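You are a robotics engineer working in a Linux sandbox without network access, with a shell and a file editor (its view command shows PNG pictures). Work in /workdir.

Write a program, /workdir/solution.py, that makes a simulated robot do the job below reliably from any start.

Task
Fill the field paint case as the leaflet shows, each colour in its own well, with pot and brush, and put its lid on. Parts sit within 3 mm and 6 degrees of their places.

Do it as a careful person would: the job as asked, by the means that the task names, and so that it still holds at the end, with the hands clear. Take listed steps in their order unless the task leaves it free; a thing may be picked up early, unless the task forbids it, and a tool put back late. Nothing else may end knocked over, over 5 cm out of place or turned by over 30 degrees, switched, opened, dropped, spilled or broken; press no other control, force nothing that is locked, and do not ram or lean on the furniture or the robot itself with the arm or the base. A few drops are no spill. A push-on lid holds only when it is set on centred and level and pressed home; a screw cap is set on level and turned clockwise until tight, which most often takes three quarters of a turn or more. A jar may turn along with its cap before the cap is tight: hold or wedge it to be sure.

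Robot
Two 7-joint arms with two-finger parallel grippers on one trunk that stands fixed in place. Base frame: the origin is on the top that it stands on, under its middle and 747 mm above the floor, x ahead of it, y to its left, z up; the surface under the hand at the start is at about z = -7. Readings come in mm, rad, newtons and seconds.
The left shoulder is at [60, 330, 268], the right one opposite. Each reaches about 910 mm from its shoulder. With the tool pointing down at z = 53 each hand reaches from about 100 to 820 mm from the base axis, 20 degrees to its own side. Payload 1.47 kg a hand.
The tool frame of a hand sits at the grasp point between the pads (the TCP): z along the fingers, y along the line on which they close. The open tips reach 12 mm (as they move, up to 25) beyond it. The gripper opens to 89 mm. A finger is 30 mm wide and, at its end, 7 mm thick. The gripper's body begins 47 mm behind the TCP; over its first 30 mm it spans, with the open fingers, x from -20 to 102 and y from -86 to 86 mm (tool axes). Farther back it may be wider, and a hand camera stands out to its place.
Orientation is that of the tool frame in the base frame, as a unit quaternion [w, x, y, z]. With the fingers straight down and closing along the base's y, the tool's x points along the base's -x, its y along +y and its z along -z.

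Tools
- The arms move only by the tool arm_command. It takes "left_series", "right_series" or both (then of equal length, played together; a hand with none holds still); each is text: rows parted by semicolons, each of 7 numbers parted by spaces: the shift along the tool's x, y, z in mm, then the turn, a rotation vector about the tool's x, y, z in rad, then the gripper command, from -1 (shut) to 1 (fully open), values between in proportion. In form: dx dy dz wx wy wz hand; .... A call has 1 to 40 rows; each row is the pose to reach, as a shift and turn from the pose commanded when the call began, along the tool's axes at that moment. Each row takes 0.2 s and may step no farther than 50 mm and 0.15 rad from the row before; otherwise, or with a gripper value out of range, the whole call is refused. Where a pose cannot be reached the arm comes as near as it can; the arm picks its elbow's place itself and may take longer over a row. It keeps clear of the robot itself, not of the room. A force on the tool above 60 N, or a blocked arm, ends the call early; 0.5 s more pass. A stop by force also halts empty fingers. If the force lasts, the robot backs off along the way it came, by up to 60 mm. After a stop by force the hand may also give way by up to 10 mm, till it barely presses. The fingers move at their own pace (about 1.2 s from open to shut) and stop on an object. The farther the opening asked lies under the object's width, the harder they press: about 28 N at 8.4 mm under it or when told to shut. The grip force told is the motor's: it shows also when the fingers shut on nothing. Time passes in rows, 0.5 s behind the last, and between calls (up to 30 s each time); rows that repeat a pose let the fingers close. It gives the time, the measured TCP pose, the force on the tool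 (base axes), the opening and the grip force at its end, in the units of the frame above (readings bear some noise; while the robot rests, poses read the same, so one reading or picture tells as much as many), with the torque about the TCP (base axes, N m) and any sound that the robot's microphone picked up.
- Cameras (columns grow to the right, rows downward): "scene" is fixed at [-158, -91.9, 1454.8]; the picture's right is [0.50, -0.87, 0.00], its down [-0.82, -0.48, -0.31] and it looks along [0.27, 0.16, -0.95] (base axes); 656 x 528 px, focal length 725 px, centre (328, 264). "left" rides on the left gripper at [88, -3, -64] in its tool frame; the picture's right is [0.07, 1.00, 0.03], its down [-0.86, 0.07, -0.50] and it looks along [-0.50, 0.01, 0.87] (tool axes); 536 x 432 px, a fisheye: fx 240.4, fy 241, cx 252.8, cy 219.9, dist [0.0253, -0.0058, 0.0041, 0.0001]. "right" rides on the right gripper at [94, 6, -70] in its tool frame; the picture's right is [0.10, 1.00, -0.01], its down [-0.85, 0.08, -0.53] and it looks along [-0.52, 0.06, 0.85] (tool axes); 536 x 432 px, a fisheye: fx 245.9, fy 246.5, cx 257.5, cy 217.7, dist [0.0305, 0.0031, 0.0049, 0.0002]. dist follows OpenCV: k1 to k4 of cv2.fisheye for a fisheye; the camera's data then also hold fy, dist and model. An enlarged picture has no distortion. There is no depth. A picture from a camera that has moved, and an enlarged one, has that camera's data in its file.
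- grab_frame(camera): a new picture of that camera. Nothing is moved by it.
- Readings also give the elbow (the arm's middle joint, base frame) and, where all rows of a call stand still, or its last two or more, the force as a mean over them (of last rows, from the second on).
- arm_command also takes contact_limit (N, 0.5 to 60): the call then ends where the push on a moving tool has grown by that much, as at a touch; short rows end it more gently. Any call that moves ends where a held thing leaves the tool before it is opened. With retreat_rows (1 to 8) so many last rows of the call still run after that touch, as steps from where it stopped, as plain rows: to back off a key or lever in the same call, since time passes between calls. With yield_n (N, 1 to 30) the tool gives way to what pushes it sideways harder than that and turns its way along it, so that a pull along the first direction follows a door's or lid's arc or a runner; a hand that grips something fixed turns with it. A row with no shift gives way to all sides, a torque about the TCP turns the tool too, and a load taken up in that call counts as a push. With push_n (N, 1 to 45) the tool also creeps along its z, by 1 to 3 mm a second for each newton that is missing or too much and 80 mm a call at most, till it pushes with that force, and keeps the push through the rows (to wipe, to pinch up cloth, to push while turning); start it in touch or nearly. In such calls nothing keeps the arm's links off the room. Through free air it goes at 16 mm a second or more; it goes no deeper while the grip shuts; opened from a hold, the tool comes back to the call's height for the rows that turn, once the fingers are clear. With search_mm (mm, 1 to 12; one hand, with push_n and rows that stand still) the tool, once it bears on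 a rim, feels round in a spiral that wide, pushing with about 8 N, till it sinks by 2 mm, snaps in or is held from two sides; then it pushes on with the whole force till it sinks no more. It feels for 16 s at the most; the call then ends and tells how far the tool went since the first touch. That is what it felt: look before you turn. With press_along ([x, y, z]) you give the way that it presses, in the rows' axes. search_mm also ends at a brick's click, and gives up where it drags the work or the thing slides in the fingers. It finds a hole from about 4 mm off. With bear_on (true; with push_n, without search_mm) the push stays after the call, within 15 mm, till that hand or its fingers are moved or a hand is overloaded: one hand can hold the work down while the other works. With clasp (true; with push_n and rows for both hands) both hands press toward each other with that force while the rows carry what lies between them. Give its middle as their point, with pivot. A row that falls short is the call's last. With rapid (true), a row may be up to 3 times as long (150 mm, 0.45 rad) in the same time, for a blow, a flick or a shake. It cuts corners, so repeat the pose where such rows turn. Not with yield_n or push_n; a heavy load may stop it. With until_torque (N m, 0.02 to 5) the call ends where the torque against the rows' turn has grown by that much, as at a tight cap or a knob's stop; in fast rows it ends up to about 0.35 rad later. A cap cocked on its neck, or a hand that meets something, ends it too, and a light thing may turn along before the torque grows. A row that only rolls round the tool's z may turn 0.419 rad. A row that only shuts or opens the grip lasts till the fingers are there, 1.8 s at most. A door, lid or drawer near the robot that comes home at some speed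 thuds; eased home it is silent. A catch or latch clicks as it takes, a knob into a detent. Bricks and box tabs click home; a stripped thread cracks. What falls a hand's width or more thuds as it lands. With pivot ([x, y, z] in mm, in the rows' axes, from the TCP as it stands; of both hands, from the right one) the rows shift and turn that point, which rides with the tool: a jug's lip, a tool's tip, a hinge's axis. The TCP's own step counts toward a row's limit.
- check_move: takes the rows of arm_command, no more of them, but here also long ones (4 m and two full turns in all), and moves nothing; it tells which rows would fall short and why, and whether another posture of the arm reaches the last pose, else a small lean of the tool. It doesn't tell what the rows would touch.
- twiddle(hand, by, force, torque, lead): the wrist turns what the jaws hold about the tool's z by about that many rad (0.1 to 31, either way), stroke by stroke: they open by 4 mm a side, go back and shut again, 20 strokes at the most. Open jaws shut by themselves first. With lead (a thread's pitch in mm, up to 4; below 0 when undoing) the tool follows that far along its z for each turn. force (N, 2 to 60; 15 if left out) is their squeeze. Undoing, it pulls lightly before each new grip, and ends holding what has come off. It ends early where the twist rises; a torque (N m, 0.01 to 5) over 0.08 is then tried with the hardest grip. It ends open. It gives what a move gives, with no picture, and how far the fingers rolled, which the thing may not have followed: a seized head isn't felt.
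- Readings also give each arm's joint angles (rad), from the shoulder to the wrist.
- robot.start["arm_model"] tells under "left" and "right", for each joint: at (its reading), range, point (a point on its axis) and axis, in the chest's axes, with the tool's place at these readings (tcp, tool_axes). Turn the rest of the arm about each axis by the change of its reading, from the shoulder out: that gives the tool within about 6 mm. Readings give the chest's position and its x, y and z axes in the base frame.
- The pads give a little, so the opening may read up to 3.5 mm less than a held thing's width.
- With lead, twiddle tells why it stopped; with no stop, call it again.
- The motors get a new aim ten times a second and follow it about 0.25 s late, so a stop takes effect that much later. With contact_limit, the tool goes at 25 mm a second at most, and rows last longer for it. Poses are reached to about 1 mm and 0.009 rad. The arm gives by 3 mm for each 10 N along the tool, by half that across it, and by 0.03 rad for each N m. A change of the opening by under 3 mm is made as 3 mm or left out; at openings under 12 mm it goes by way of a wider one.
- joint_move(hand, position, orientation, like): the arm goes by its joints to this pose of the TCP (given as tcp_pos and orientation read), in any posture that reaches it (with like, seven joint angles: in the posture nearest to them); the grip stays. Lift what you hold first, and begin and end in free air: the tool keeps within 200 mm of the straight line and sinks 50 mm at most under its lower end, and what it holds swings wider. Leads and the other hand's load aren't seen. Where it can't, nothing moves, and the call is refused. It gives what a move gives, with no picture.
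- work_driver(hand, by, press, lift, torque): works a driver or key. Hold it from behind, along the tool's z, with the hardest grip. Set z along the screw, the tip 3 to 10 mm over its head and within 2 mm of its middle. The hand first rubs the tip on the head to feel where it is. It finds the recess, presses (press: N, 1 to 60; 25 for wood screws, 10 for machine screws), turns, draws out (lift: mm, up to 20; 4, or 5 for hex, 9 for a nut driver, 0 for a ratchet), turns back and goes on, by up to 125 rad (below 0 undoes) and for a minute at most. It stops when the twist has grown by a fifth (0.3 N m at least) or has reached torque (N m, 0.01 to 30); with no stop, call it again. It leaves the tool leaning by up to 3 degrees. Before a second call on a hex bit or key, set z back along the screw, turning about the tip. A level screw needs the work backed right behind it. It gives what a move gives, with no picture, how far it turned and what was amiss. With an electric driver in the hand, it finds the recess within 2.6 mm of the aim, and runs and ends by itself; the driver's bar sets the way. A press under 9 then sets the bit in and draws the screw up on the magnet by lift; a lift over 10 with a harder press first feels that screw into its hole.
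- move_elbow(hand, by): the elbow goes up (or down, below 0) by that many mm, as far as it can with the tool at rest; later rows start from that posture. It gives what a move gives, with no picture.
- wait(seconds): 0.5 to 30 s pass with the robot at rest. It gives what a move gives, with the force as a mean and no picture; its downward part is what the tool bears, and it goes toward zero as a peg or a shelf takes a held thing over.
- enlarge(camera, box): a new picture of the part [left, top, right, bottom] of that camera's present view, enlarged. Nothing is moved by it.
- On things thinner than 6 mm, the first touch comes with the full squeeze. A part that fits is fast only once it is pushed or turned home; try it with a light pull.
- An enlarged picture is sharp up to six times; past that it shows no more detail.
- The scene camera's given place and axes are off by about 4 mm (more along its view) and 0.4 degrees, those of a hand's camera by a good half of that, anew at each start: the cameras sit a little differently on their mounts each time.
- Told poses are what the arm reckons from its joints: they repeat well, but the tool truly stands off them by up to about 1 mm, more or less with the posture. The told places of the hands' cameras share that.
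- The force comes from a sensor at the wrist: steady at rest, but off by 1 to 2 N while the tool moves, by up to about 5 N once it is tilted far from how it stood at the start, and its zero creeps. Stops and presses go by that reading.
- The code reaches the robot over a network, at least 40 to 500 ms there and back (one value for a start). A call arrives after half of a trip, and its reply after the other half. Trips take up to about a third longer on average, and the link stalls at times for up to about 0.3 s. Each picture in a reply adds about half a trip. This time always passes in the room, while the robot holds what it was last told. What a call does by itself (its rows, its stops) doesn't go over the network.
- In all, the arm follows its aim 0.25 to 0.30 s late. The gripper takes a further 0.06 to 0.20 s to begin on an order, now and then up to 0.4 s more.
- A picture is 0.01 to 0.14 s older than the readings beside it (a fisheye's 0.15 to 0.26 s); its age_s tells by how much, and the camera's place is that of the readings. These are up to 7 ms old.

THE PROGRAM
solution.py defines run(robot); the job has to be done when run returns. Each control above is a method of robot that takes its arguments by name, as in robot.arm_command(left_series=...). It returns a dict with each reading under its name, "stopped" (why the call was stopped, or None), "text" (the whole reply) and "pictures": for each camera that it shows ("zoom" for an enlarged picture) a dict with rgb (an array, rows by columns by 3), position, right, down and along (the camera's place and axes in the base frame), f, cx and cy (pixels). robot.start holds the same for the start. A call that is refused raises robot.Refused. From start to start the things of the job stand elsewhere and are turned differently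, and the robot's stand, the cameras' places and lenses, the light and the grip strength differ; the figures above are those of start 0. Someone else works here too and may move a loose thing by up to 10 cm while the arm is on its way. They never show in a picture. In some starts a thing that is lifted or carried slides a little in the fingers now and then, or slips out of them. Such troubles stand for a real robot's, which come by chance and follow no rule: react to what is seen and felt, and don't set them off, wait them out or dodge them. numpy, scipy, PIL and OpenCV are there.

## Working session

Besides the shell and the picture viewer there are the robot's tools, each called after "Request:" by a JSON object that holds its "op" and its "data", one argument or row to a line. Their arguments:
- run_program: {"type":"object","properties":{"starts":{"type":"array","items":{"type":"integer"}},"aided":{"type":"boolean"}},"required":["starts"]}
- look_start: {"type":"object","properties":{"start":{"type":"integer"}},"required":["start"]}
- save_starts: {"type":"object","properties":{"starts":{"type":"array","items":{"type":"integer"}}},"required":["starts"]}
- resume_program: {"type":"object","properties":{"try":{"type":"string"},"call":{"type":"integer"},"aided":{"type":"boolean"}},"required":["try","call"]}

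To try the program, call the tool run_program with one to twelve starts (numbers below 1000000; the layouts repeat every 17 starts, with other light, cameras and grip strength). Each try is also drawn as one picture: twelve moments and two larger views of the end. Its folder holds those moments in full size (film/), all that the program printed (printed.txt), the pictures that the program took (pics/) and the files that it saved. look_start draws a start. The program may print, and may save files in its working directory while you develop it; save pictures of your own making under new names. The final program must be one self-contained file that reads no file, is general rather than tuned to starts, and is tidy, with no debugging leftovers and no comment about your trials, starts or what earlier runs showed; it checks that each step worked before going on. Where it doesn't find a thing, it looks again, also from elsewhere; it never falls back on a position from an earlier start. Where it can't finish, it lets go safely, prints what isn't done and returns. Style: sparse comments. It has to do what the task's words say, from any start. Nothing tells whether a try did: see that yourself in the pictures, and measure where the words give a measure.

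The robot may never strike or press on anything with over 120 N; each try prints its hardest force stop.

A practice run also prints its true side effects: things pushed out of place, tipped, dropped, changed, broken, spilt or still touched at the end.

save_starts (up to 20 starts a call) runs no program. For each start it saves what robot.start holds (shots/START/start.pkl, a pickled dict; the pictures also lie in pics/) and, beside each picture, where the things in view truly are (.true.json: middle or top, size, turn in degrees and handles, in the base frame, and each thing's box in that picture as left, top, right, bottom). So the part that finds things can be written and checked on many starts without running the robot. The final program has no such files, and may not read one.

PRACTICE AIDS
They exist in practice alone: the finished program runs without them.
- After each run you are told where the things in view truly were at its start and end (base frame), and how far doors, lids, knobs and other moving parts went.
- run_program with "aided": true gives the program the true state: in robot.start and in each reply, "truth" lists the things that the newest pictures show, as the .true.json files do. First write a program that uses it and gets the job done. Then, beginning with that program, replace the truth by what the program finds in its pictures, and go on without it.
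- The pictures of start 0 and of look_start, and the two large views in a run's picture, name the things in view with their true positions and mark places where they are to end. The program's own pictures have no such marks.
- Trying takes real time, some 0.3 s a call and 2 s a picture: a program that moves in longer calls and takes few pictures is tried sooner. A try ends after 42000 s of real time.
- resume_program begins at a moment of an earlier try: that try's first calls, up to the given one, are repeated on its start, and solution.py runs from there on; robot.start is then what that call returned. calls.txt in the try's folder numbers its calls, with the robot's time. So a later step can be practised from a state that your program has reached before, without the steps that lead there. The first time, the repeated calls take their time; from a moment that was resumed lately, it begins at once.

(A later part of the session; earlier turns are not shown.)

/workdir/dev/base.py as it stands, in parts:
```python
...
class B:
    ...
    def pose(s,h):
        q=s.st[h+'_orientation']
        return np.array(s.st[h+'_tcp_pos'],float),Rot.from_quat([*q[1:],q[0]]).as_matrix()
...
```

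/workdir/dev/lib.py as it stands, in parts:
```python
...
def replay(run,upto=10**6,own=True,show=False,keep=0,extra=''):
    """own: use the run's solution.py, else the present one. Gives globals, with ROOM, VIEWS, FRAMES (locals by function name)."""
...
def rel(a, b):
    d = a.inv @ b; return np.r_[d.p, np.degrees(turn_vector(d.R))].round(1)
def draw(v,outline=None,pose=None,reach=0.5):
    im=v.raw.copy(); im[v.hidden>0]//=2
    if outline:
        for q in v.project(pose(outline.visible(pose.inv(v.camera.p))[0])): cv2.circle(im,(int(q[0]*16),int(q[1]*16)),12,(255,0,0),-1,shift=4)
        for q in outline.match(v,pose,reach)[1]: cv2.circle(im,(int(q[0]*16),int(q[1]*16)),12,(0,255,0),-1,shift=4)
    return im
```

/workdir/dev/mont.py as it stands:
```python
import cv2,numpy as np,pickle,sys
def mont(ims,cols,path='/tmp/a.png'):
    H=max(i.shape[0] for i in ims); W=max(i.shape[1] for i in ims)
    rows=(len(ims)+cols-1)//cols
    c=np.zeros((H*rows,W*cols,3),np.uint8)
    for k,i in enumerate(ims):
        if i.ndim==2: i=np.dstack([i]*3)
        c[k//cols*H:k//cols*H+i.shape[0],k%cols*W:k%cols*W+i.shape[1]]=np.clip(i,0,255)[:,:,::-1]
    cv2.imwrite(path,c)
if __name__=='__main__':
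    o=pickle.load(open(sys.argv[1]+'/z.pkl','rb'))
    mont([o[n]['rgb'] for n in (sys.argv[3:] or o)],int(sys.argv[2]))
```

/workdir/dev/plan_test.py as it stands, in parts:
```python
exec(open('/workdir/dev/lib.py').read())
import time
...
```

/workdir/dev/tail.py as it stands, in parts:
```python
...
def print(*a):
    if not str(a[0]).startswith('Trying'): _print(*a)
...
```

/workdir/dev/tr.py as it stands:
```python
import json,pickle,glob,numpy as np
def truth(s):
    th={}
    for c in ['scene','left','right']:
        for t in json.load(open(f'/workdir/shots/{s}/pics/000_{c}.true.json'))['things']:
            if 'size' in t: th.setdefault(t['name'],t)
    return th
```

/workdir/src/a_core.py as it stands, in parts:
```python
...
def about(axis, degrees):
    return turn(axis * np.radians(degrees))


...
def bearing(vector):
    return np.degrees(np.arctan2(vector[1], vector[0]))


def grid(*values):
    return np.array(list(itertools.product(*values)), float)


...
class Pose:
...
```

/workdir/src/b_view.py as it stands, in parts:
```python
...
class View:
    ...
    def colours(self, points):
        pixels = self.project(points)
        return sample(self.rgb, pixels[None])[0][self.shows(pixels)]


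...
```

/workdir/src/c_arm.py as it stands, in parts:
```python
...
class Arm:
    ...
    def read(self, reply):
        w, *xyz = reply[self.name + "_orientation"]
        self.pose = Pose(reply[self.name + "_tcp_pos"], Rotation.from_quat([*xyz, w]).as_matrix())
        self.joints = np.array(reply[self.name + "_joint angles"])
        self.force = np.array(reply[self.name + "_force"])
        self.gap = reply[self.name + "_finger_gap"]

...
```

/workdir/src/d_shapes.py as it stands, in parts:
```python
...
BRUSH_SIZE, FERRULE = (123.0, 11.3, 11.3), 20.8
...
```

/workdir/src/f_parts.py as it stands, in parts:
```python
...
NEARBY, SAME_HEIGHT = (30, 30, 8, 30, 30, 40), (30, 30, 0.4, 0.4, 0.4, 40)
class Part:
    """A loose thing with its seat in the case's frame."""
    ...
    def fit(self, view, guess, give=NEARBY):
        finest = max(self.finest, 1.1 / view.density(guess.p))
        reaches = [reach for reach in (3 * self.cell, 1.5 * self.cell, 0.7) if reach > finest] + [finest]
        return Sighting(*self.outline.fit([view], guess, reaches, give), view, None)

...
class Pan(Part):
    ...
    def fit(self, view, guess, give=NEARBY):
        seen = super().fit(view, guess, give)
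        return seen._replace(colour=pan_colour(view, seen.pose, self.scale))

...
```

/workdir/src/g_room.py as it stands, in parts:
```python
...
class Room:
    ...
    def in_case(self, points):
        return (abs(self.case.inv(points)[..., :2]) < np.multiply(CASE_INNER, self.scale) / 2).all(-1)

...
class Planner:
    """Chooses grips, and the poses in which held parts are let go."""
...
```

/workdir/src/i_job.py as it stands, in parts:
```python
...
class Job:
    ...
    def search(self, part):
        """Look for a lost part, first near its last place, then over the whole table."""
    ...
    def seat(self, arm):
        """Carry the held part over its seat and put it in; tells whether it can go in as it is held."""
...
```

```bash
cd /workdir && cat > /tmp/t3.py <<'EOF'
exec(open('/workdir/dev/lib.py').read())
G=replay('runs/021_start1',198,extra='\nprint=lambda *a:0\n_g=Planner.grips_for\nPlanner.grips_for=lambda s,p:[] if s.room.in_case(p.pose.p) else _g(s,p)\n')
V=G['VIEWS']; print(sorted(V)[-12:])
mont([draw(V[k]) for k in (174,183,190,191,195,198)],3)
EOF
python3 /tmp/t3.py
```

```text
end
[152, 160, 161, 165, 168, 174, 183, 184, 190, 191, 195, 198]
```

View /tmp/a.png

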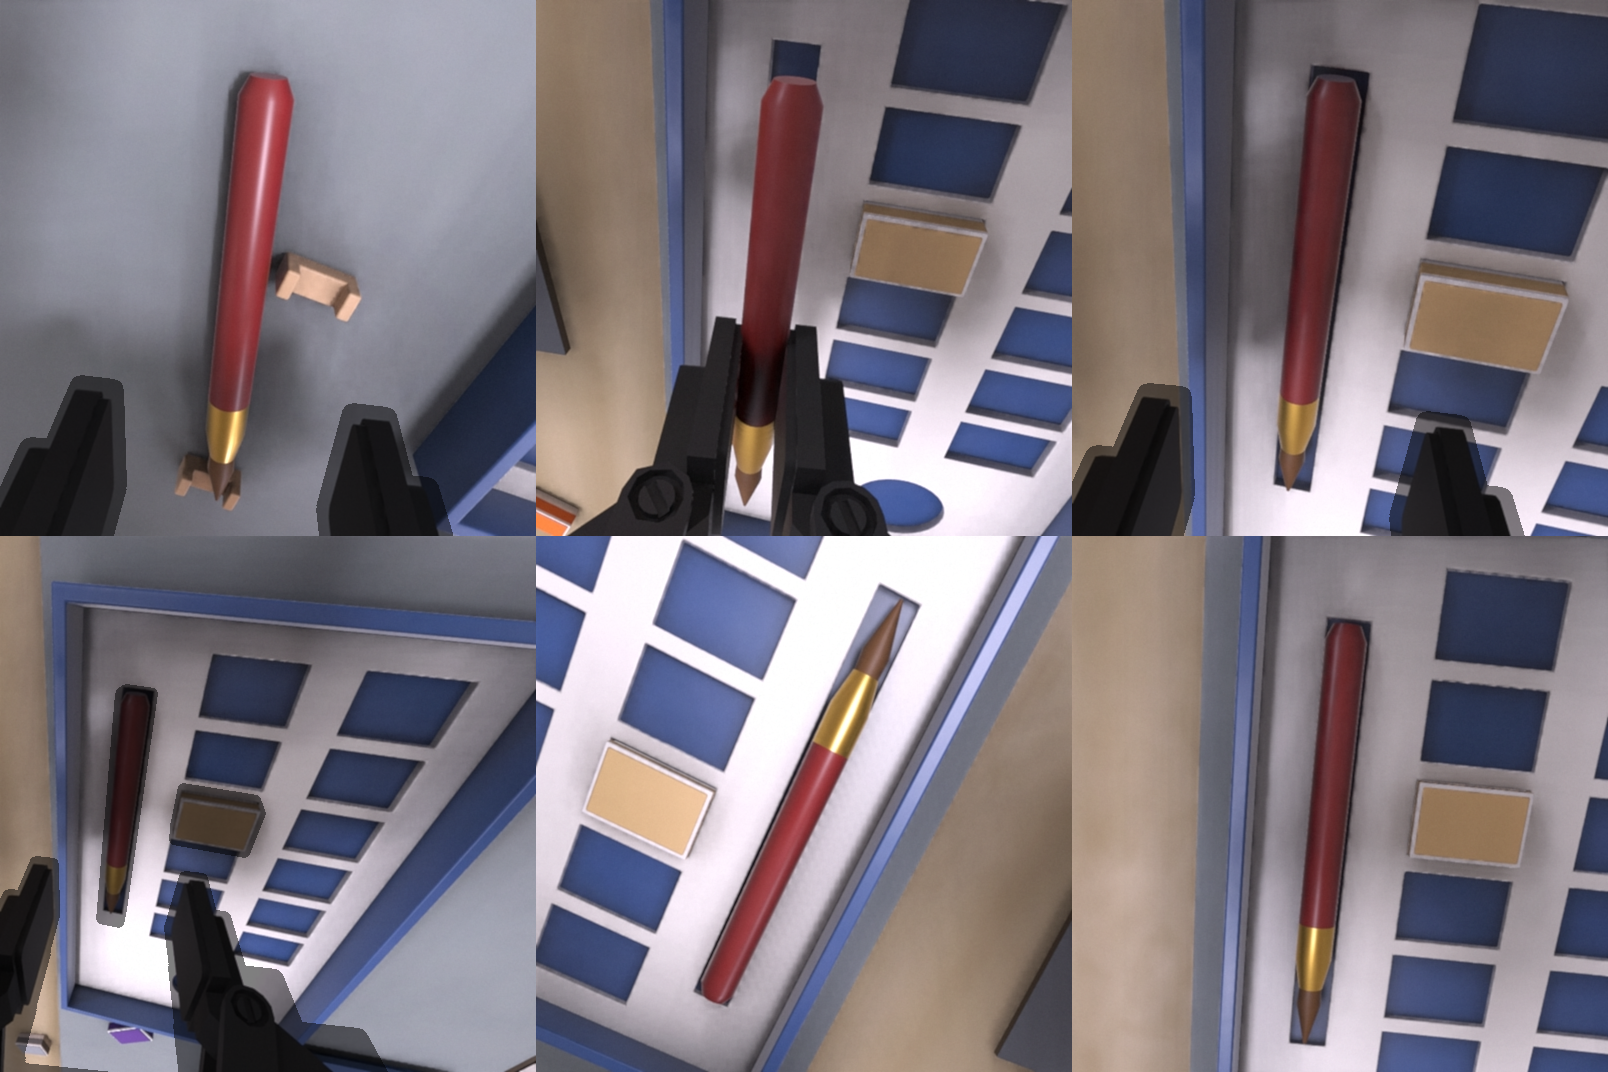

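```bash
cd /workdir && cat > /tmp/t3.py <<'EOF'
exec(open('/workdir/dev/lib.py').read())
G=replay('runs/021_start1',198,extra='\nprint=lambda *a:0\n_g=Planner.grips_for\nPlanner.grips_for=lambda s,p:[] if s.room.in_case(p.pose.p) else _g(s,p)\n')
V=G['VIEWS']; room=G['ROOM']; b=room.parts[12]; seat=room.case@b.seat
print(b.seat.yaw, seat.p, seat.yaw)
ims=[]
for k in (190,195,198):
    v=V[k]
    s=G['Part'].fit(b,v,seat,SAME_HEIGHT); print(k,s.quality,rel(seat,s.pose))
    for pose in (s.pose, s.pose @ Pose((FERRULE - BRUSH_SIZE[0] / 2) * b.scale * X, about(Z, 180))):
        c=v.colours(pose(grid(FERRULE + np.arange(3, 15, 2), (-2, 0, 2), [3]) * b.scale)); print(len(c),np.median(c,0))
    s2=b.fit(v,seat,SAME_HEIGHT); print(k,s2.quality,rel(seat,s2.pose))
    ims+=[draw(v,b.outline,s.pose,1.0)]
ims+=[np.dstack([np.clip(V[k].red*1.2+128,0,255).astype(np.uint8)]*3) for k in (190,195,198)]
mont(ims,3)
EOF
python3 /tmp/t3.py
```

```text
end
0.0 [238.95 341.82  18.04] -94.23308390466121
190 0.5636363636363636 [ 1.4  0.1 -0.   0.  -0.   1.2]
18 [162.09 122.96  67.62]
18 [107.76 100.93 105.12]
190 0.562874251497006 [ 1.4  0.1 -0.   0.  -0.   1.2]
195 0.8357142857142857 [ 0.8 -0.2  0.  -0.  -0.   0.1]
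18 [205.5  164.4   89.02]
18 [181.05 171.66 180.33]
195 0.7857142857142857 [ 0.8 -0.2  0.  -0.  -0.   0.1]
198 0.8571428571428571 [ 0.5 -1.1 -0.1  0.  -0.  -0.3]
18 [148.07 112.89  56.68]
18 [140.43 133.   139.33]
198 0.8571428571428571 [ 0.5 -1.1 -0.1  0.  -0.  -0.2]
```

```bash
cd /workdir && cat > /tmp/t4.py <<'EOF'
exec(open('/workdir/dev/lib.py').read())
G=replay('runs/021_start2',256,extra='''
_p=print
print=lambda *a:0
def may_stand(self,pose,opening):
    t=self.robot.check_move()["text"]
    _p(self.robot.n,self.name,round(bearing(-pose.R[:,2])),round(180-pose.tilt),int(np.sign(pose.R[2,0])),pose.p.round(),self.aim.p.round(),t[40:190])
    return "no clear posture" not in t
Arm.may_stand=may_stand
''')
EOF
python3 /tmp/t4.py | grep -E "(left|right) (3[0-9]|4[0-9]|9[0-9]) "; grep "#15[0-2] " runs/021_start2/notes.txt
```

```text
147 left 98 14 -1 [ 119. -251.   26.] [368. 450. 240.] : the arm would meet the robot's body; short by 5.0 mm and 0.0 rad; no clear posture reaches the last pose from here; it does with the tool turned by 
149 left 98 14 -1 [ 125. -246.   26.] [368. 450. 240.] 
183 left 32 6 1 [ 122. -240.   24.] [368. 450. 240.] : the arm would meet the other arm; short by 42.0 mm and 0.105 rad; no clear posture reaches the last pose from here; it does with the tool turned by 
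187 left 90 43 1 [ 123. -245.   27.] [368. 450. 240.] : the arm would meet the robot's body; short by 10.0 mm and 0.017 rad; no clear posture reaches the last pose from here; it does with the tool turned 
217 right 90 35 -1 [ 123. -249.   26.] [ 197. -630.  240.] 1: the arm would meet the robot's body; short by 203.0 mm and 1.309 rad; no clear posture reaches the last pose from here; it does with the tool turne
219 left 90 35 1 [ 123. -249.   26.] [368. 450. 240.] : the arm would meet the robot's body; short by 14.0 mm and 0.035 rad; no clear posture reaches the last pose from here; it does with the tool turned 
220 left 92 45 1 [ 123. -244.   26.] [368. 450. 240.] : the arm would meet the robot's body; short by 9.0 mm and 0.017 rad; no clear posture reaches the last pose from here; it does with the tool turned b
224 left 90 35 -1 [ 123. -249.   26.] [368. 450. 240.] : the arm would meet the robot's body; short by 11.0 mm and 0.017 rad; no clear posture reaches the last pose from here; it does with the tool turned 
249 left 39 10 -1 [ 122. -253.   24.] [368. 450. 240.] : the arm would meet the other arm; short by 38.0 mm and 0.017 rad; no clear posture reaches the last pose from here; it does with the tool turned by 
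252 left 39 10 -1 [ 128. -248.   24.] [368. 450. 240.] : the arm would meet the other arm; short by 30.0 mm and 0.017 rad; no clear posture reaches the last pose from here; it does with the tool turned by 
253 left 39 10 -1 [ 116. -258.   24.] [368. 450. 240.] : the arm would meet the other arm; short by 46.0 mm and 0.017 rad; no clear posture reaches the last pose from here; it does with the tool turned by 
254 left 39 10 -1 [ 135. -243.   24.] [368. 450. 240.] : the arm would meet the other arm; short by 21.0 mm and 0.017 rad; no clear posture reaches the last pose from here; it does with the tool turned by 
255 left 39 40 1 [ 134. -243.   25.] [368. 450. 240.] 
#152 t157 CHECK left hand would fall short: row 1 (row 1: the arm would meet the other arm; short by 38.0 mm and 0.0 rad; no clear posture reaches the last pose from here; it does with the tool turned by [-0.035, -0.
#152 t157 TROUBLE there is no way to the pan 9
```

```bash
cd /workdir && grep "exam pan 9\|assign pan 9\|crossed" runs/021_start2/notes.txt | head -12; cat > /tmp/t4.py <<'EOF'
exec(open('/workdir/dev/lib.py').read())
G=replay('runs/021_start2',266,extra='''
print=lambda *a:0
LOG=[]
_c=Part.crossed
def crossed(s,ss):
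    r=_c(s,ss); LOG.append((s,ss,r)); return r
Part.crossed=crossed
''')
ims=[]
for s,ss,r in G['LOG']:
    print(r.pose.tilt,[x.pose.tilt for x in ss])
    ims+=[draw(x.view,s.outline,r.pose) for x in ss]
pickle.dump([[(x.view.raw,x.view.camera.p,x.view.camera.R,x.view.f,x.view.centre,x.pose.p,x.pose.R) for x in ss] for s,ss,r in G['LOG']],open('/tmp/v.pkl','wb'))
mont(ims,3)
EOF
python3 /tmp/t4.py
```

```text
#145 t147 assign pan 9 [ 123.   -253.74    2.68] 12.09 0.82 [0.9  0.8  0.61] [1.02 0.91 0.75]
#162 t173 exam pan 9 [ 123.   -253.74    2.68] 0.82 6.83 [ 0.8  0.6 -0.7  2.2 -4.9 -0. ]
#170 t187 exam pan 9 [ 123.   -253.74    2.68] 0.82 1.05 [  0.7   0.6  -1.1   3.1 -10.7  -0.1]
#170 t187 crossed 2 [ 121.49 -252.93    0.1 ] 0.68 [  1.2   0.2  -1.6   1.6 -16.   -0.2]
#195 t225 exam pan 9 [ 123.32 -251.92    3.38] 0.67 0.14 [-0.3  1.  -2.3  1.5  2.3  0. ]
#196 t225 exam pan 9 [ 133.33 -398.9    20.46] 0.42 164.96 [  5.4  -4.    7.7 -60.6  65.1 -20.9]
#201 t234 exam pan 9 [ 122.29 -253.19   -0.17] 0.82 0.54 [ 0.4  0.4  1.8 -0.1 -0.5 -0.1]
#209 t248 exam pan 9 [ 122.29 -253.19   -0.17] 0.82 0.53 [-0.3  0.1  1.6  0.3  0.4 -0.1]
#209 t248 crossed 2 [ 121.7  -252.94   -0.6 ] 0.54 [ 0.1 -0.1 -2.3  0.5 -6.4 -0. ]
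#229 t276 exam pan 9 [ 123.24 -251.96    3.55] 0.68 0.16 [-0.3  1.1 -2.3  1.8  2.4 -0. ]
#230 t276 exam pan 9 [  10.55 -304.52    6.53] 0.29 89.74 [-0.  -1.8  0.  -0.3 -0.7  0.4]
#235 t284 exam pan 9 [ 122.12 -253.31   -0.17] 0.82 0.50 [ 0.3  0.2  1.7 -0.1 -0.5 -0. ]
end
9.264438123394408 [np.float64(6.831486640619952), np.float64(1.0549897677650266)]
6.914587837201995 [np.float64(0.5378033333190627), np.float64(0.5282555876796884)]
2.4966227220284716 [np.float64(0.4985051823184166), np.float64(0.5759646450766613)]
```

View /tmp/a.png

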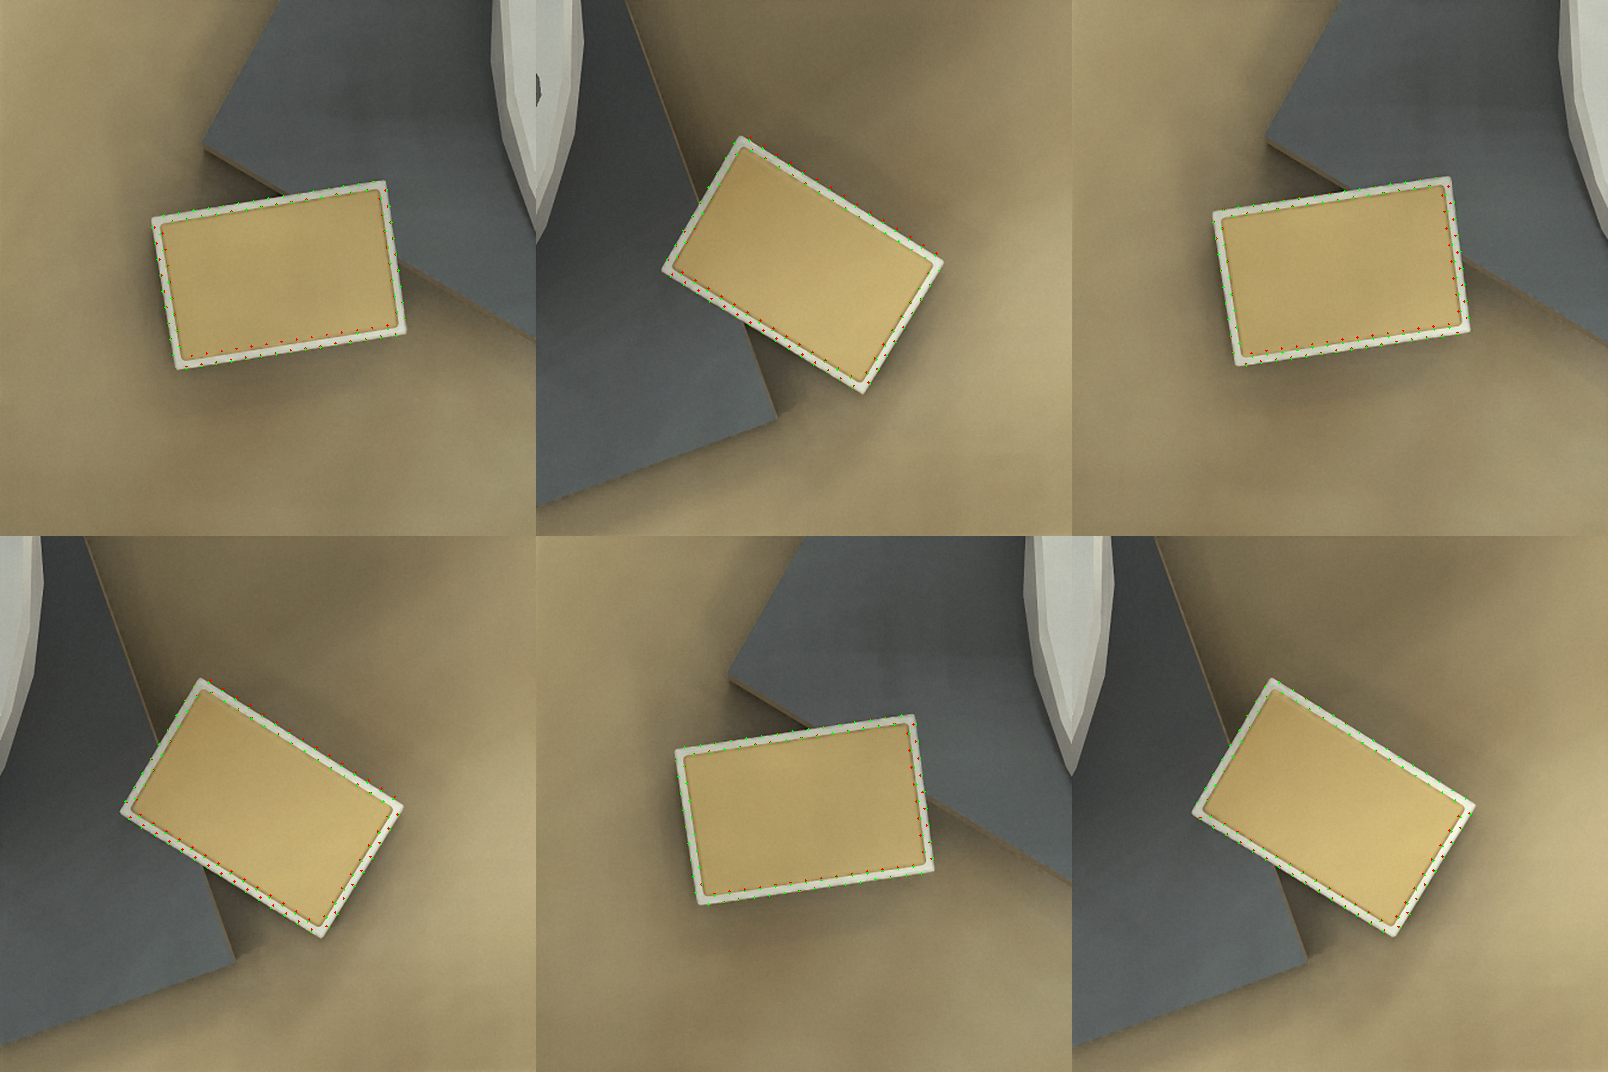

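```bash
cd /workdir && python3 - <<'EOF'
import pickle,glob,collections,re
st,log=pickle.load(open('runs/021_start2/log.pkl','rb'))
print(log[444][2]['text'])
C=collections.Counter()
for f in glob.glob('runs/0[12]*/log.pkl'):
    try: st,log=pickle.load(open(f,'rb'))
    except Exception as e: continue
    for n,k,r in log:
        if isinstance(r,dict):
            for key in r: C[key]+=1
            for l in r.get('text','').splitlines():
                if re.search('sound|thud|click|hear',l): C[l[:100]]+=1
print(C)
EOF
```

```text
t: 553.7
left_tcp_pos: [368.1, 448.5, 240.1]
left_orientation: [0.002, 0.983, 0.183, 0.0]
left_force: [0.1, 0.0, 0.2]
left_wrist_torque: [0.01, 0.0, 0.0]
left_finger_gap: 62.8
left_grip_force: 0.1
left_joint angles: [-0.353, -0.487, -0.014, 2.466, -0.003, 1.164, 0.003]
left_elbow: [-25.8, 299.1, 551.2]
right_tcp_pos: [294.0, -95.3, 60.3]
right_orientation: [0.0, 0.999, 0.033, -0.001]
right_force: [-10.3, -9.8, 38.5]
right_wrist_torque: [-0.18, 0.24, 0.02]
right_finger_gap: 15.2
right_grip_force: 28.2
right_joint angles: [0.271, -0.136, 0.539, 2.735, 0.14, 0.529, 0.618]
right_elbow: [58.0, -303.1, 563.8]
right joints allow a turn about the tool's z of: [2.443, -3.665]
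chest position: [-0.1, 0.1, 268.0]
chest axes: [[1.0, 0.0, 0.0004], [0.0, 1.0, -0.0001], [-0.0004, 0.0001, 1.0]]
Counter({'stopped': 8937, 'text': 8937, 'truth': 8937, 'pictures': 8937, 't': 4010, 'left_tcp_pos': 4010, 'left_orientation': 4010, 'left_force': 4010, 'left_wrist_torque': 4010, 'left_finger_gap': 4010, 'left_grip_force': 4010, 'left_joint angles': 4010, 'left_elbow': 4010, 'right_tcp_pos': 4010, 'right_orientation': 4010, 'right_force': 4010, 'right_wrist_torque': 4010, 'right_finger_gap': 4010, 'right_grip_force': 4010, 'right_joint angles': 4010, 'right_elbow': 4010, 'chest position': 4010, 'chest axes': 4010, "left joints allow a turn about the tool's z of": 1563, 'every row is in reach': 1314, 'left_mean force': 1290, 'right_mean force': 1290, "right joints allow a turn about the tool's z of": 1112, 'right hand would fall short': 785, 'left hand would fall short': 744, '5.72 times; it has an f, cx and cy of its own': 43, '5.64 times; it has an f, cx and cy of its own': 38, '5.62 times; it has an f, cx and cy of its own': 36, '5.71 times; it has an f, cx and cy of its own': 29, '5.74 times; it has an f, cx and cy of its own': 29, '0.85 times; it has an f, cx and cy of its own': 29, '5.46 times; it has an f, cx and cy of its own': 26, '2.29 times; it has an f, cx and cy of its own': 26, '1.67 times; it has an f, cx and cy of its own': 26, '5.69 times; it has an f, cx and cy of its own': 25, '5.77 times; it has an f, cx and cy of its own': 25, 'stopped in row 3 (left hand)': 25, '1.68 times; it has an f, cx and cy of its own': 24, '2.26 times; it has an f, cx and cy of its own': 23, '5.76 times; it has an f, cx and cy of its own': 23, '5.80 times; it has an f, cx and cy of its own': 23, 'hardest press of base, trunk or arm so far': 23, 'stops so far': 23, '5.70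 times; it has an f, cx and cy of its own': 22, '5.99 times; it has an f, cx and cy of its own': 22, '5.66 times; it has an f, cx and cy of its own': 21, '5.63 times; it has an f, cx and cy of its own': 21, '5.68 times; it has an f, cx and cy of its own': 20, '1.24 times; it has an f, cx and cy of its own': 20, '5.83 times; it has an f, cx and cy of its own': 20, '5.44 times; it has an f, cx and cy of its own': 19, '5.48 times; it has an f, cx and cy of its own': 19, '5.49 times; it has an f, cx and cy of its own': 19, '2.22 times; it has an f, cx and cy of its own': 19, '0.92 times; it has an f, cx and cy of its own': 19, '5.73 times; it has an f, cx and cy of its own': 18, '2.30 times; it has an f, cx and cy of its own': 18, 'stopped in row 3 (right hand)': 18, '5.75 times; it has an f, cx and cy of its own': 17, '2.21 times; it has an f, cx and cy of its own': 17, '5.67 times; it has an f, cx and cy of its own': 16, '5.45 times; it has an f, cx and cy of its own': 16, '1.57 times; it has an f, cx and cy of its own': 16, '5.61 times; it has an f, cx and cy of its own': 16, '2.23 times; it has an f, cx and cy of its own': 16, '2.25 times; it has an f, cx and cy of its own': 16, '5.42 times; it has an f, cx and cy of its own': 15, '2.19 times; it has an f, cx and cy of its own': 15, '2.34 times; it has an f, cx and cy of its own': 15, '1.52 times; it has an f, cx and cy of its own': 14, '2.03 times; it has an f, cx and cy of its own': 14, '5.54 times; it has an f, cx and cy of its own': 14, '2.27 times; it has an f, cx and cy of its own': 14, '5.98 times; it has an f, cx and cy of its own': 14, '6.00 times; it has an f, cx and cy of its own': 14, '2.18 times; it has an f, cx and cy of its own': 13, '1.30 times; it has an f, cx and cy of its own': 13, '1.20 times; it has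 an f, cx and cy of its own': 13, '2.24 times; it has an f, cx and cy of its own': 13, '1.25 times; it has an f, cx and cy of its own': 13, '5.65 times; it has an f, cx and cy of its own': 12, '5.81 times; it has an f, cx and cy of its own': 12, '5.96 times; it has an f, cx and cy of its own': 12, '2.15 times; it has an f, cx and cy of its own': 12, '1.17 times; it has an f, cx and cy of its own': 11, '2.40 times; it has an f, cx and cy of its own': 11, '1.12 times; it has an f, cx and cy of its own': 11, '5.50 times; it has an f, cx and cy of its own': 11, '1.14 times; it has an f, cx and cy of its own': 11, '5.53 times; it has an f, cx and cy of its own': 11, '2.12 times; it has an f, cx and cy of its own': 10, '1.61 times; it has an f, cx and cy of its own': 10, '2.28 times; it has an f, cx and cy of its own': 10, '1.27 times; it has an f, cx and cy of its own': 10, '2.00 times; it has an f, cx and cy of its own': 10, '1.11 times; it has an f, cx and cy of its own': 10, 'stopped in row 9 (right hand)': 9, '1.26 times; it has an f, cx and cy of its own': 9, 'stopped in row 9 (left hand)': 9, '5.41 times; it has an f, cx and cy of its own': 9, '5.60 times; it has an f, cx and cy of its own': 9, '1.04 times; it has an f, cx and cy of its own': 9, '1.10 times; it has an f, cx and cy of its own': 9, '1.49 times; it has an f, cx and cy of its own': 9, '1.48 times; it has an f, cx and cy of its own': 9, '5.97 times; it has an f, cx and cy of its own': 9, '5.57 times; it has an f, cx and cy of its own': 9, '0.98 times; it has an f, cx and cy of its own': 8, '1.28 times; it has an f, cx and cy of its own': 8, '5.47 times; it has an f, cx and cy of its own': 8, '5.43 times; it has an f, cx and cy of its own': 8, '1.37 times; it has an f, cx and cy of its own': 8, '0.90 times; it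 has an f, cx and cy of its own': 8, '1.19 times; it has an f, cx and cy of its own': 8, '1.31 times; it has an f, cx and cy of its own': 8, '1.23 times; it has an f, cx and cy of its own': 8, '1.21 times; it has an f, cx and cy of its own': 8, '2.31 times; it has an f, cx and cy of its own': 8, '5.95 times; it has an f, cx and cy of its own': 8, '4.56 times; it has an f, cx and cy of its own': 8, '1.98 times; it has an f, cx and cy of its own': 7, '0.87 times; it has an f, cx and cy of its own': 7, '1.60 times; it has an f, cx and cy of its own': 7, '4.52 times; it has an f, cx and cy of its own': 7, '1.15 times; it has an f, cx and cy of its own': 7, '0.89 times; it has an f, cx and cy of its own': 7, '0.95 times; it has an f, cx and cy of its own': 7, '0.93 times; it has an f, cx and cy of its own': 7, '6.03 times; it has an f, cx and cy of its own': 7, '5.36 times; it has an f, cx and cy of its own': 7, '5.34 times; it has an f, cx and cy of its own': 7, 'stopped in row 6 (left hand)': 7, '5.51 times; it has an f, cx and cy of its own': 7, '2.05 times; it has an f, cx and cy of its own': 6, '5.38 times; it has an f, cx and cy of its own': 6, '5.15 times; it has an f, cx and cy of its own': 6, '5.79 times; it has an f, cx and cy of its own': 6, 'stopped in row 8 (left hand)': 6, '2.62 times; it has an f, cx and cy of its own': 6, 'stopped in row 8 (right hand)': 6, '0.94 times; it has an f, cx and cy of its own': 6, '5.78 times; it has an f, cx and cy of its own': 6, '2.13 times; it has an f, cx and cy of its own': 6, '2.39 times; it has an f, cx and cy of its own': 6, '1.53 times; it has an f, cx and cy of its own': 6, '5.55 times; it has an f, cx and cy of its own': 6, '5.59 times; it has an f, cx and cy of its own': 6, '5.52 times; it has an f, cx and cy of its own':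 6, '1.95 times; it has an f, cx and cy of its own': 6, '1.99 times; it has an f, cx and cy of its own': 6, '1.62 times; it has an f, cx and cy of its own': 5, '1.47 times; it has an f, cx and cy of its own': 5, '1.13 times; it has an f, cx and cy of its own': 5, '5.28 times; it has an f, cx and cy of its own': 5, 'stopped in row 6 (right hand)': 5, '5.37 times; it has an f, cx and cy of its own': 5, '2.20 times; it has an f, cx and cy of its own': 5, '5.84 times; it has an f, cx and cy of its own': 5, '1.34 times; it has an f, cx and cy of its own': 5, '2.33 times; it has an f, cx and cy of its own': 5, '4.42 times; it has an f, cx and cy of its own': 5, '2.42 times; it has an f, cx and cy of its own': 5, '5.39 times; it has an f, cx and cy of its own': 5, '2.17 times; it has an f, cx and cy of its own': 5, '1.50 times; it has an f, cx and cy of its own': 5, '2.14 times; it has an f, cx and cy of its own': 5, '3.39 times; it has an f, cx and cy of its own': 5, '2.38 times; it has an f, cx and cy of its own': 5, '3.38 times; it has an f, cx and cy of its own': 5, '2.09 times; it has an f, cx and cy of its own': 5, '0.99 times; it has an f, cx and cy of its own': 4, '1.16 times; it has an f, cx and cy of its own': 4, '0.84 times; it has an f, cx and cy of its own': 4, '1.07 times; it has an f, cx and cy of its own': 4, '0.91 times; it has an f, cx and cy of its own': 4, '1.06 times; it has an f, cx and cy of its own': 4, '1.36 times; it has an f, cx and cy of its own': 4, '1.05 times; it has an f, cx and cy of its own': 4, '4.22 times; it has an f, cx and cy of its own': 4, '5.87 times; it has an f, cx and cy of its own': 4, '2.41 times; it has an f, cx and cy of its own': 4, '5.32 times; it has an f, cx and cy of its own': 4, '5.31 times; it has an f, cx and cy of its own':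 4, '3.97 times; it has an f, cx and cy of its own': 4, 'stopped in row 5 (left hand)': 4, '1.32 times; it has an f, cx and cy of its own': 4, '1.54 times; it has an f, cx and cy of its own': 4, '5.82 times; it has an f, cx and cy of its own': 4, '1.40 times; it has an f, cx and cy of its own': 4, '1.35 times; it has an f, cx and cy of its own': 4, '1.45 times; it has an f, cx and cy of its own': 4, '2.35 times; it has an f, cx and cy of its own': 4, '0.97 times; it has an f, cx and cy of its own': 4, '1.09 times; it has an f, cx and cy of its own': 4, '6.02 times; it has an f, cx and cy of its own': 4, '1.29 times; it has an f, cx and cy of its own': 4, '3.07 times; it has an f, cx and cy of its own': 4, '2.04 times; it has an f, cx and cy of its own': 3, '4.02 times; it has an f, cx and cy of its own': 3, '5.05 times; it has an f, cx and cy of its own': 3, '1.33 times; it has an f, cx and cy of its own': 3, '2.84 times; it has an f, cx and cy of its own': 3, '1.08 times; it has an f, cx and cy of its own': 3, 'stopped in row 7 (right hand)': 3, '1.96 times; it has an f, cx and cy of its own': 3, '5.88 times; it has an f, cx and cy of its own': 3, '5.30 times; it has an f, cx and cy of its own': 3, '2.16 times; it has an f, cx and cy of its own': 3, '3.76 times; it has an f, cx and cy of its own': 3, '1.22 times; it has an f, cx and cy of its own': 3, '2.66 times; it has an f, cx and cy of its own': 3, '4.31 times; it has an f, cx and cy of its own': 3, '3.31 times; it has an f, cx and cy of its own': 3, '0.96 times; it has an f, cx and cy of its own': 3, '1.42 times; it has an f, cx and cy of its own': 3, 'stopped in row 7 (left hand)': 3, '2.01 times; it has an f, cx and cy of its own': 3, '4.51 times; it has an f, cx and cy of its own': 3, '4.89 times; it has an f, cx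 and cy of its own': 3, '2.11 times; it has an f, cx and cy of its own': 3, '5.40 times; it has an f, cx and cy of its own': 3, '3.47 times; it has an f, cx and cy of its own': 3, '5.94 times; it has an f, cx and cy of its own': 3, '5.26 times; it has an f, cx and cy of its own': 3, '2.37 times; it has an f, cx and cy of its own': 3, '5.56 times; it has an f, cx and cy of its own': 3, '2.08 times; it has an f, cx and cy of its own': 3, '2.43 times; it has an f, cx and cy of its own': 3, '2.69 times; it has an f, cx and cy of its own': 3, '4.20 times; it has an f, cx and cy of its own': 3, '1.91 times; it has an f, cx and cy of its own': 3, '4.59 times; it has an f, cx and cy of its own': 2, '2.06 times; it has an f, cx and cy of its own': 2, '1.59 times; it has an f, cx and cy of its own': 2, '1.75 times; it has an f, cx and cy of its own': 2, '5.85 times; it has an f, cx and cy of its own': 2, '1.58 times; it has an f, cx and cy of its own': 2, '4.45 times; it has an f, cx and cy of its own': 2, '4.25 times; it has an f, cx and cy of its own': 2, '4.98 times; it has an f, cx and cy of its own': 2, '4.07 times; it has an f, cx and cy of its own': 2, '4.34 times; it has an f, cx and cy of its own': 2, '4.29 times; it has an f, cx and cy of its own': 2, '2.51 times; it has an f, cx and cy of its own': 2, '3.75 times; it has an f, cx and cy of its own': 2, '2.52 times; it has an f, cx and cy of its own': 2, '4.92 times; it has an f, cx and cy of its own': 2, '2.02 times; it has an f, cx and cy of its own': 2, '5.10 times; it has an f, cx and cy of its own': 2, '2.10 times; it has an f, cx and cy of its own': 2, '1.89 times; it has an f, cx and cy of its own': 2, '4.48 times; it has an f, cx and cy of its own': 2, '2.72 times; it has an f, cx and cy of its own': 2, '2.07 times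; it has an f, cx and cy of its own': 2, '6.04 times; it has an f, cx and cy of its own': 2, '6.01 times; it has an f, cx and cy of its own': 2, '4.60 times; it has an f, cx and cy of its own': 2, '5.90 times; it has an f, cx and cy of its own': 2, '3.84 times; it has an f, cx and cy of its own': 2, '3.63 times; it has an f, cx and cy of its own': 2, '3.53 times; it has an f, cx and cy of its own': 2, '3.15 times; it has an f, cx and cy of its own': 2, '2.44 times; it has an f, cx and cy of its own': 2, '5.27 times; it has an f, cx and cy of its own': 2, '5.24 times; it has an f, cx and cy of its own': 2, '5.29 times; it has an f, cx and cy of its own': 2, '4.16 times; it has an f, cx and cy of its own': 2, '1.18 times; it has an f, cx and cy of its own': 2, '2.53 times; it has an f, cx and cy of its own': 2, '3.34 times; it has an f, cx and cy of its own': 2, '5.01 times; it has an f, cx and cy of its own': 2, '3.42 times; it has an f, cx and cy of its own': 2, '3.37 times; it has an f, cx and cy of its own': 2, '3.36 times; it has an f, cx and cy of its own': 2, '5.91 times; it has an f, cx and cy of its own': 2, '4.95 times; it has an f, cx and cy of its own': 2, '4.99 times; it has an f, cx and cy of its own': 2, '5.17 times; it has an f, cx and cy of its own': 2, '4.64 times; it has an f, cx and cy of its own': 2, '1.94 times; it has an f, cx and cy of its own': 2, '3.45 times; it has an f, cx and cy of its own': 2, '2.59 times; it has an f, cx and cy of its own': 2, '1.43 times; it has an f, cx and cy of its own': 2, '1.44 times; it has an f, cx and cy of its own': 2, '0.88 times; it has an f, cx and cy of its own': 2, '1.76 times; it has an f, cx and cy of its own': 2, '1.77 times; it has an f, cx and cy of its own': 2, 'stopped in row 5 (right hand)': 2, '1.39 times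; it has an f, cx and cy of its own': 2, '3.27 times; it has an f, cx and cy of its own': 2, '3.08 times; it has an f, cx and cy of its own': 2, '3.73 times; it has an f, cx and cy of its own': 2, '2.64 times; it has an f, cx and cy of its own': 2, '1.90 times; it has an f, cx and cy of its own': 2, 'stopped (right hand)': 2, '4.86 times; it has an f, cx and cy of its own': 1, '1.87 times; it has an f, cx and cy of its own': 1, '5.20 times; it has an f, cx and cy of its own': 1, '4.96 times; it has an f, cx and cy of its own': 1, '1.72 times; it has an f, cx and cy of its own': 1, '2.61 times; it has an f, cx and cy of its own': 1, '4.03 times; it has an f, cx and cy of its own': 1, '1.55 times; it has an f, cx and cy of its own': 1, '1.01 times; it has an f, cx and cy of its own': 1, '1.02 times; it has an f, cx and cy of its own': 1, '4.44 times; it has an f, cx and cy of its own': 1, '4.39 times; it has an f, cx and cy of its own': 1, '4.76 times; it has an f, cx and cy of its own': 1, '4.26 times; it has an f, cx and cy of its own': 1, '3.67 times; it has an f, cx and cy of its own': 1, '2.63 times; it has an f, cx and cy of its own': 1, '3.88 times; it has an f, cx and cy of its own': 1, '2.48 times; it has an f, cx and cy of its own': 1, '2.46 times; it has an f, cx and cy of its own': 1, '2.32 times; it has an f, cx and cy of its own': 1, '2.75 times; it has an f, cx and cy of its own': 1, '4.05 times; it has an f, cx and cy of its own': 1, '4.12 times; it has an f, cx and cy of its own': 1, '4.90 times; it has an f, cx and cy of its own': 1, '1.88 times; it has an f, cx and cy of its own': 1, '3.98 times; it has an f, cx and cy of its own': 1, '5.00 times; it has an f, cx and cy of its own': 1, '4.49 times; it has an f, cx and cy of its own': 1, '4.24 times; it has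 an f, cx and cy of its own': 1, 'left hand out of reach, approached as far as the arm can': 1, '5.35 times; it has an f, cx and cy of its own': 1, '3.18 times; it has an f, cx and cy of its own': 1, 'stopped in row 16 (left hand)': 1, '2.50 times; it has an f, cx and cy of its own': 1, '1.64 times; it has an f, cx and cy of its own': 1, '5.25 times; it has an f, cx and cy of its own': 1, '1.46 times; it has an f, cx and cy of its own': 1, '4.88 times; it has an f, cx and cy of its own': 1, '4.94 times; it has an f, cx and cy of its own': 1, '2.86 times; it has an f, cx and cy of its own': 1, '3.83 times; it has an f, cx and cy of its own': 1, '2.56 times; it has an f, cx and cy of its own': 1, '5.13 times; it has an f, cx and cy of its own': 1, '3.86 times; it has an f, cx and cy of its own': 1, '3.46 times; it has an f, cx and cy of its own': 1, '5.19 times; it has an f, cx and cy of its own': 1, '5.18 times; it has an f, cx and cy of its own': 1, '3.58 times; it has an f, cx and cy of its own': 1, '3.33 times; it has an f, cx and cy of its own': 1, '2.71 times; it has an f, cx and cy of its own': 1, '3.56 times; it has an f, cx and cy of its own': 1, '3.59 times; it has an f, cx and cy of its own': 1, '3.57 times; it has an f, cx and cy of its own': 1, '3.92 times; it has an f, cx and cy of its own': 1, '2.82 times; it has an f, cx and cy of its own': 1, '5.23 times; it has an f, cx and cy of its own': 1, '5.06 times; it has an f, cx and cy of its own': 1, '5.12 times; it has an f, cx and cy of its own': 1, '3.93 times; it has an f, cx and cy of its own': 1, '3.14 times; it has an f, cx and cy of its own': 1, 'stopped in row 4 (left hand)': 1, 'stopped in row 18 (left hand)': 1, '4.79 times; it has an f, cx and cy of its own': 1, '4.30 times; it has an f, cx and cy of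 its own': 1, '4.65 times; it has an f, cx and cy of its own': 1, '3.23 times; it has an f, cx and cy of its own': 1, '3.12 times; it has an f, cx and cy of its own': 1, '3.91 times; it has an f, cx and cy of its own': 1, '5.11 times; it has an f, cx and cy of its own': 1, '4.04 times; it has an f, cx and cy of its own': 1, '5.16 times; it has an f, cx and cy of its own': 1, '4.10 times; it has an f, cx and cy of its own': 1, '4.37 times; it has an f, cx and cy of its own': 1, '2.36 times; it has an f, cx and cy of its own': 1, '4.19 times; it has an f, cx and cy of its own': 1, '1.51 times; it has an f, cx and cy of its own': 1, '4.63 times; it has an f, cx and cy of its own': 1, '4.21 times; it has an f, cx and cy of its own': 1, '4.69 times; it has an f, cx and cy of its own': 1, '4.85 times; it has an f, cx and cy of its own': 1, '1.83 times; it has an f, cx and cy of its own': 1, '2.60 times; it has an f, cx and cy of its own': 1, '2.54 times; it has an f, cx and cy of its own': 1, '4.67 times; it has an f, cx and cy of its own': 1, '4.91 times; it has an f, cx and cy of its own': 1, '5.03 times; it has an f, cx and cy of its own': 1, '1.78 times; it has an f, cx and cy of its own': 1, '3.22 times; it has an f, cx and cy of its own': 1, '2.91 times; it has an f, cx and cy of its own': 1, '1.03 times; it has an f, cx and cy of its own': 1, '5.08 times; it has an f, cx and cy of its own': 1, '1.93 times; it has an f, cx and cy of its own': 1, '4.87 times; it has an f, cx and cy of its own': 1, '3.25 times; it has an f, cx and cy of its own': 1, '2.70 times; it has an f, cx and cy of its own': 1, '3.49 times; it has an f, cx and cy of its own': 1, '3.78 times; it has an f, cx and cy of its own': 1, '3.05 times; it has an f, cx and cy of its own': 1, '3.54 times; it has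 an f, cx and cy of its own': 1, '3.82 times; it has an f, cx and cy of its own': 1, '3.85 times; it has an f, cx and cy of its own': 1, '3.52 times; it has an f, cx and cy of its own': 1, '3.72 times; it has an f, cx and cy of its own': 1, '2.76 times; it has an f, cx and cy of its own': 1, '1.81 times; it has an f, cx and cy of its own': 1, '5.93 times; it has an f, cx and cy of its own': 1, '6.05 times; it has an f, cx and cy of its own': 1, '5.33 times; it has an f, cx and cy of its own': 1, '1.85 times; it has an f, cx and cy of its own': 1, '4.14 times; it has an f, cx and cy of its own': 1, 'the right forearm leant on something, up to 237 N': 1, 'the right forearm leant on something, up to 66 N': 1})
```

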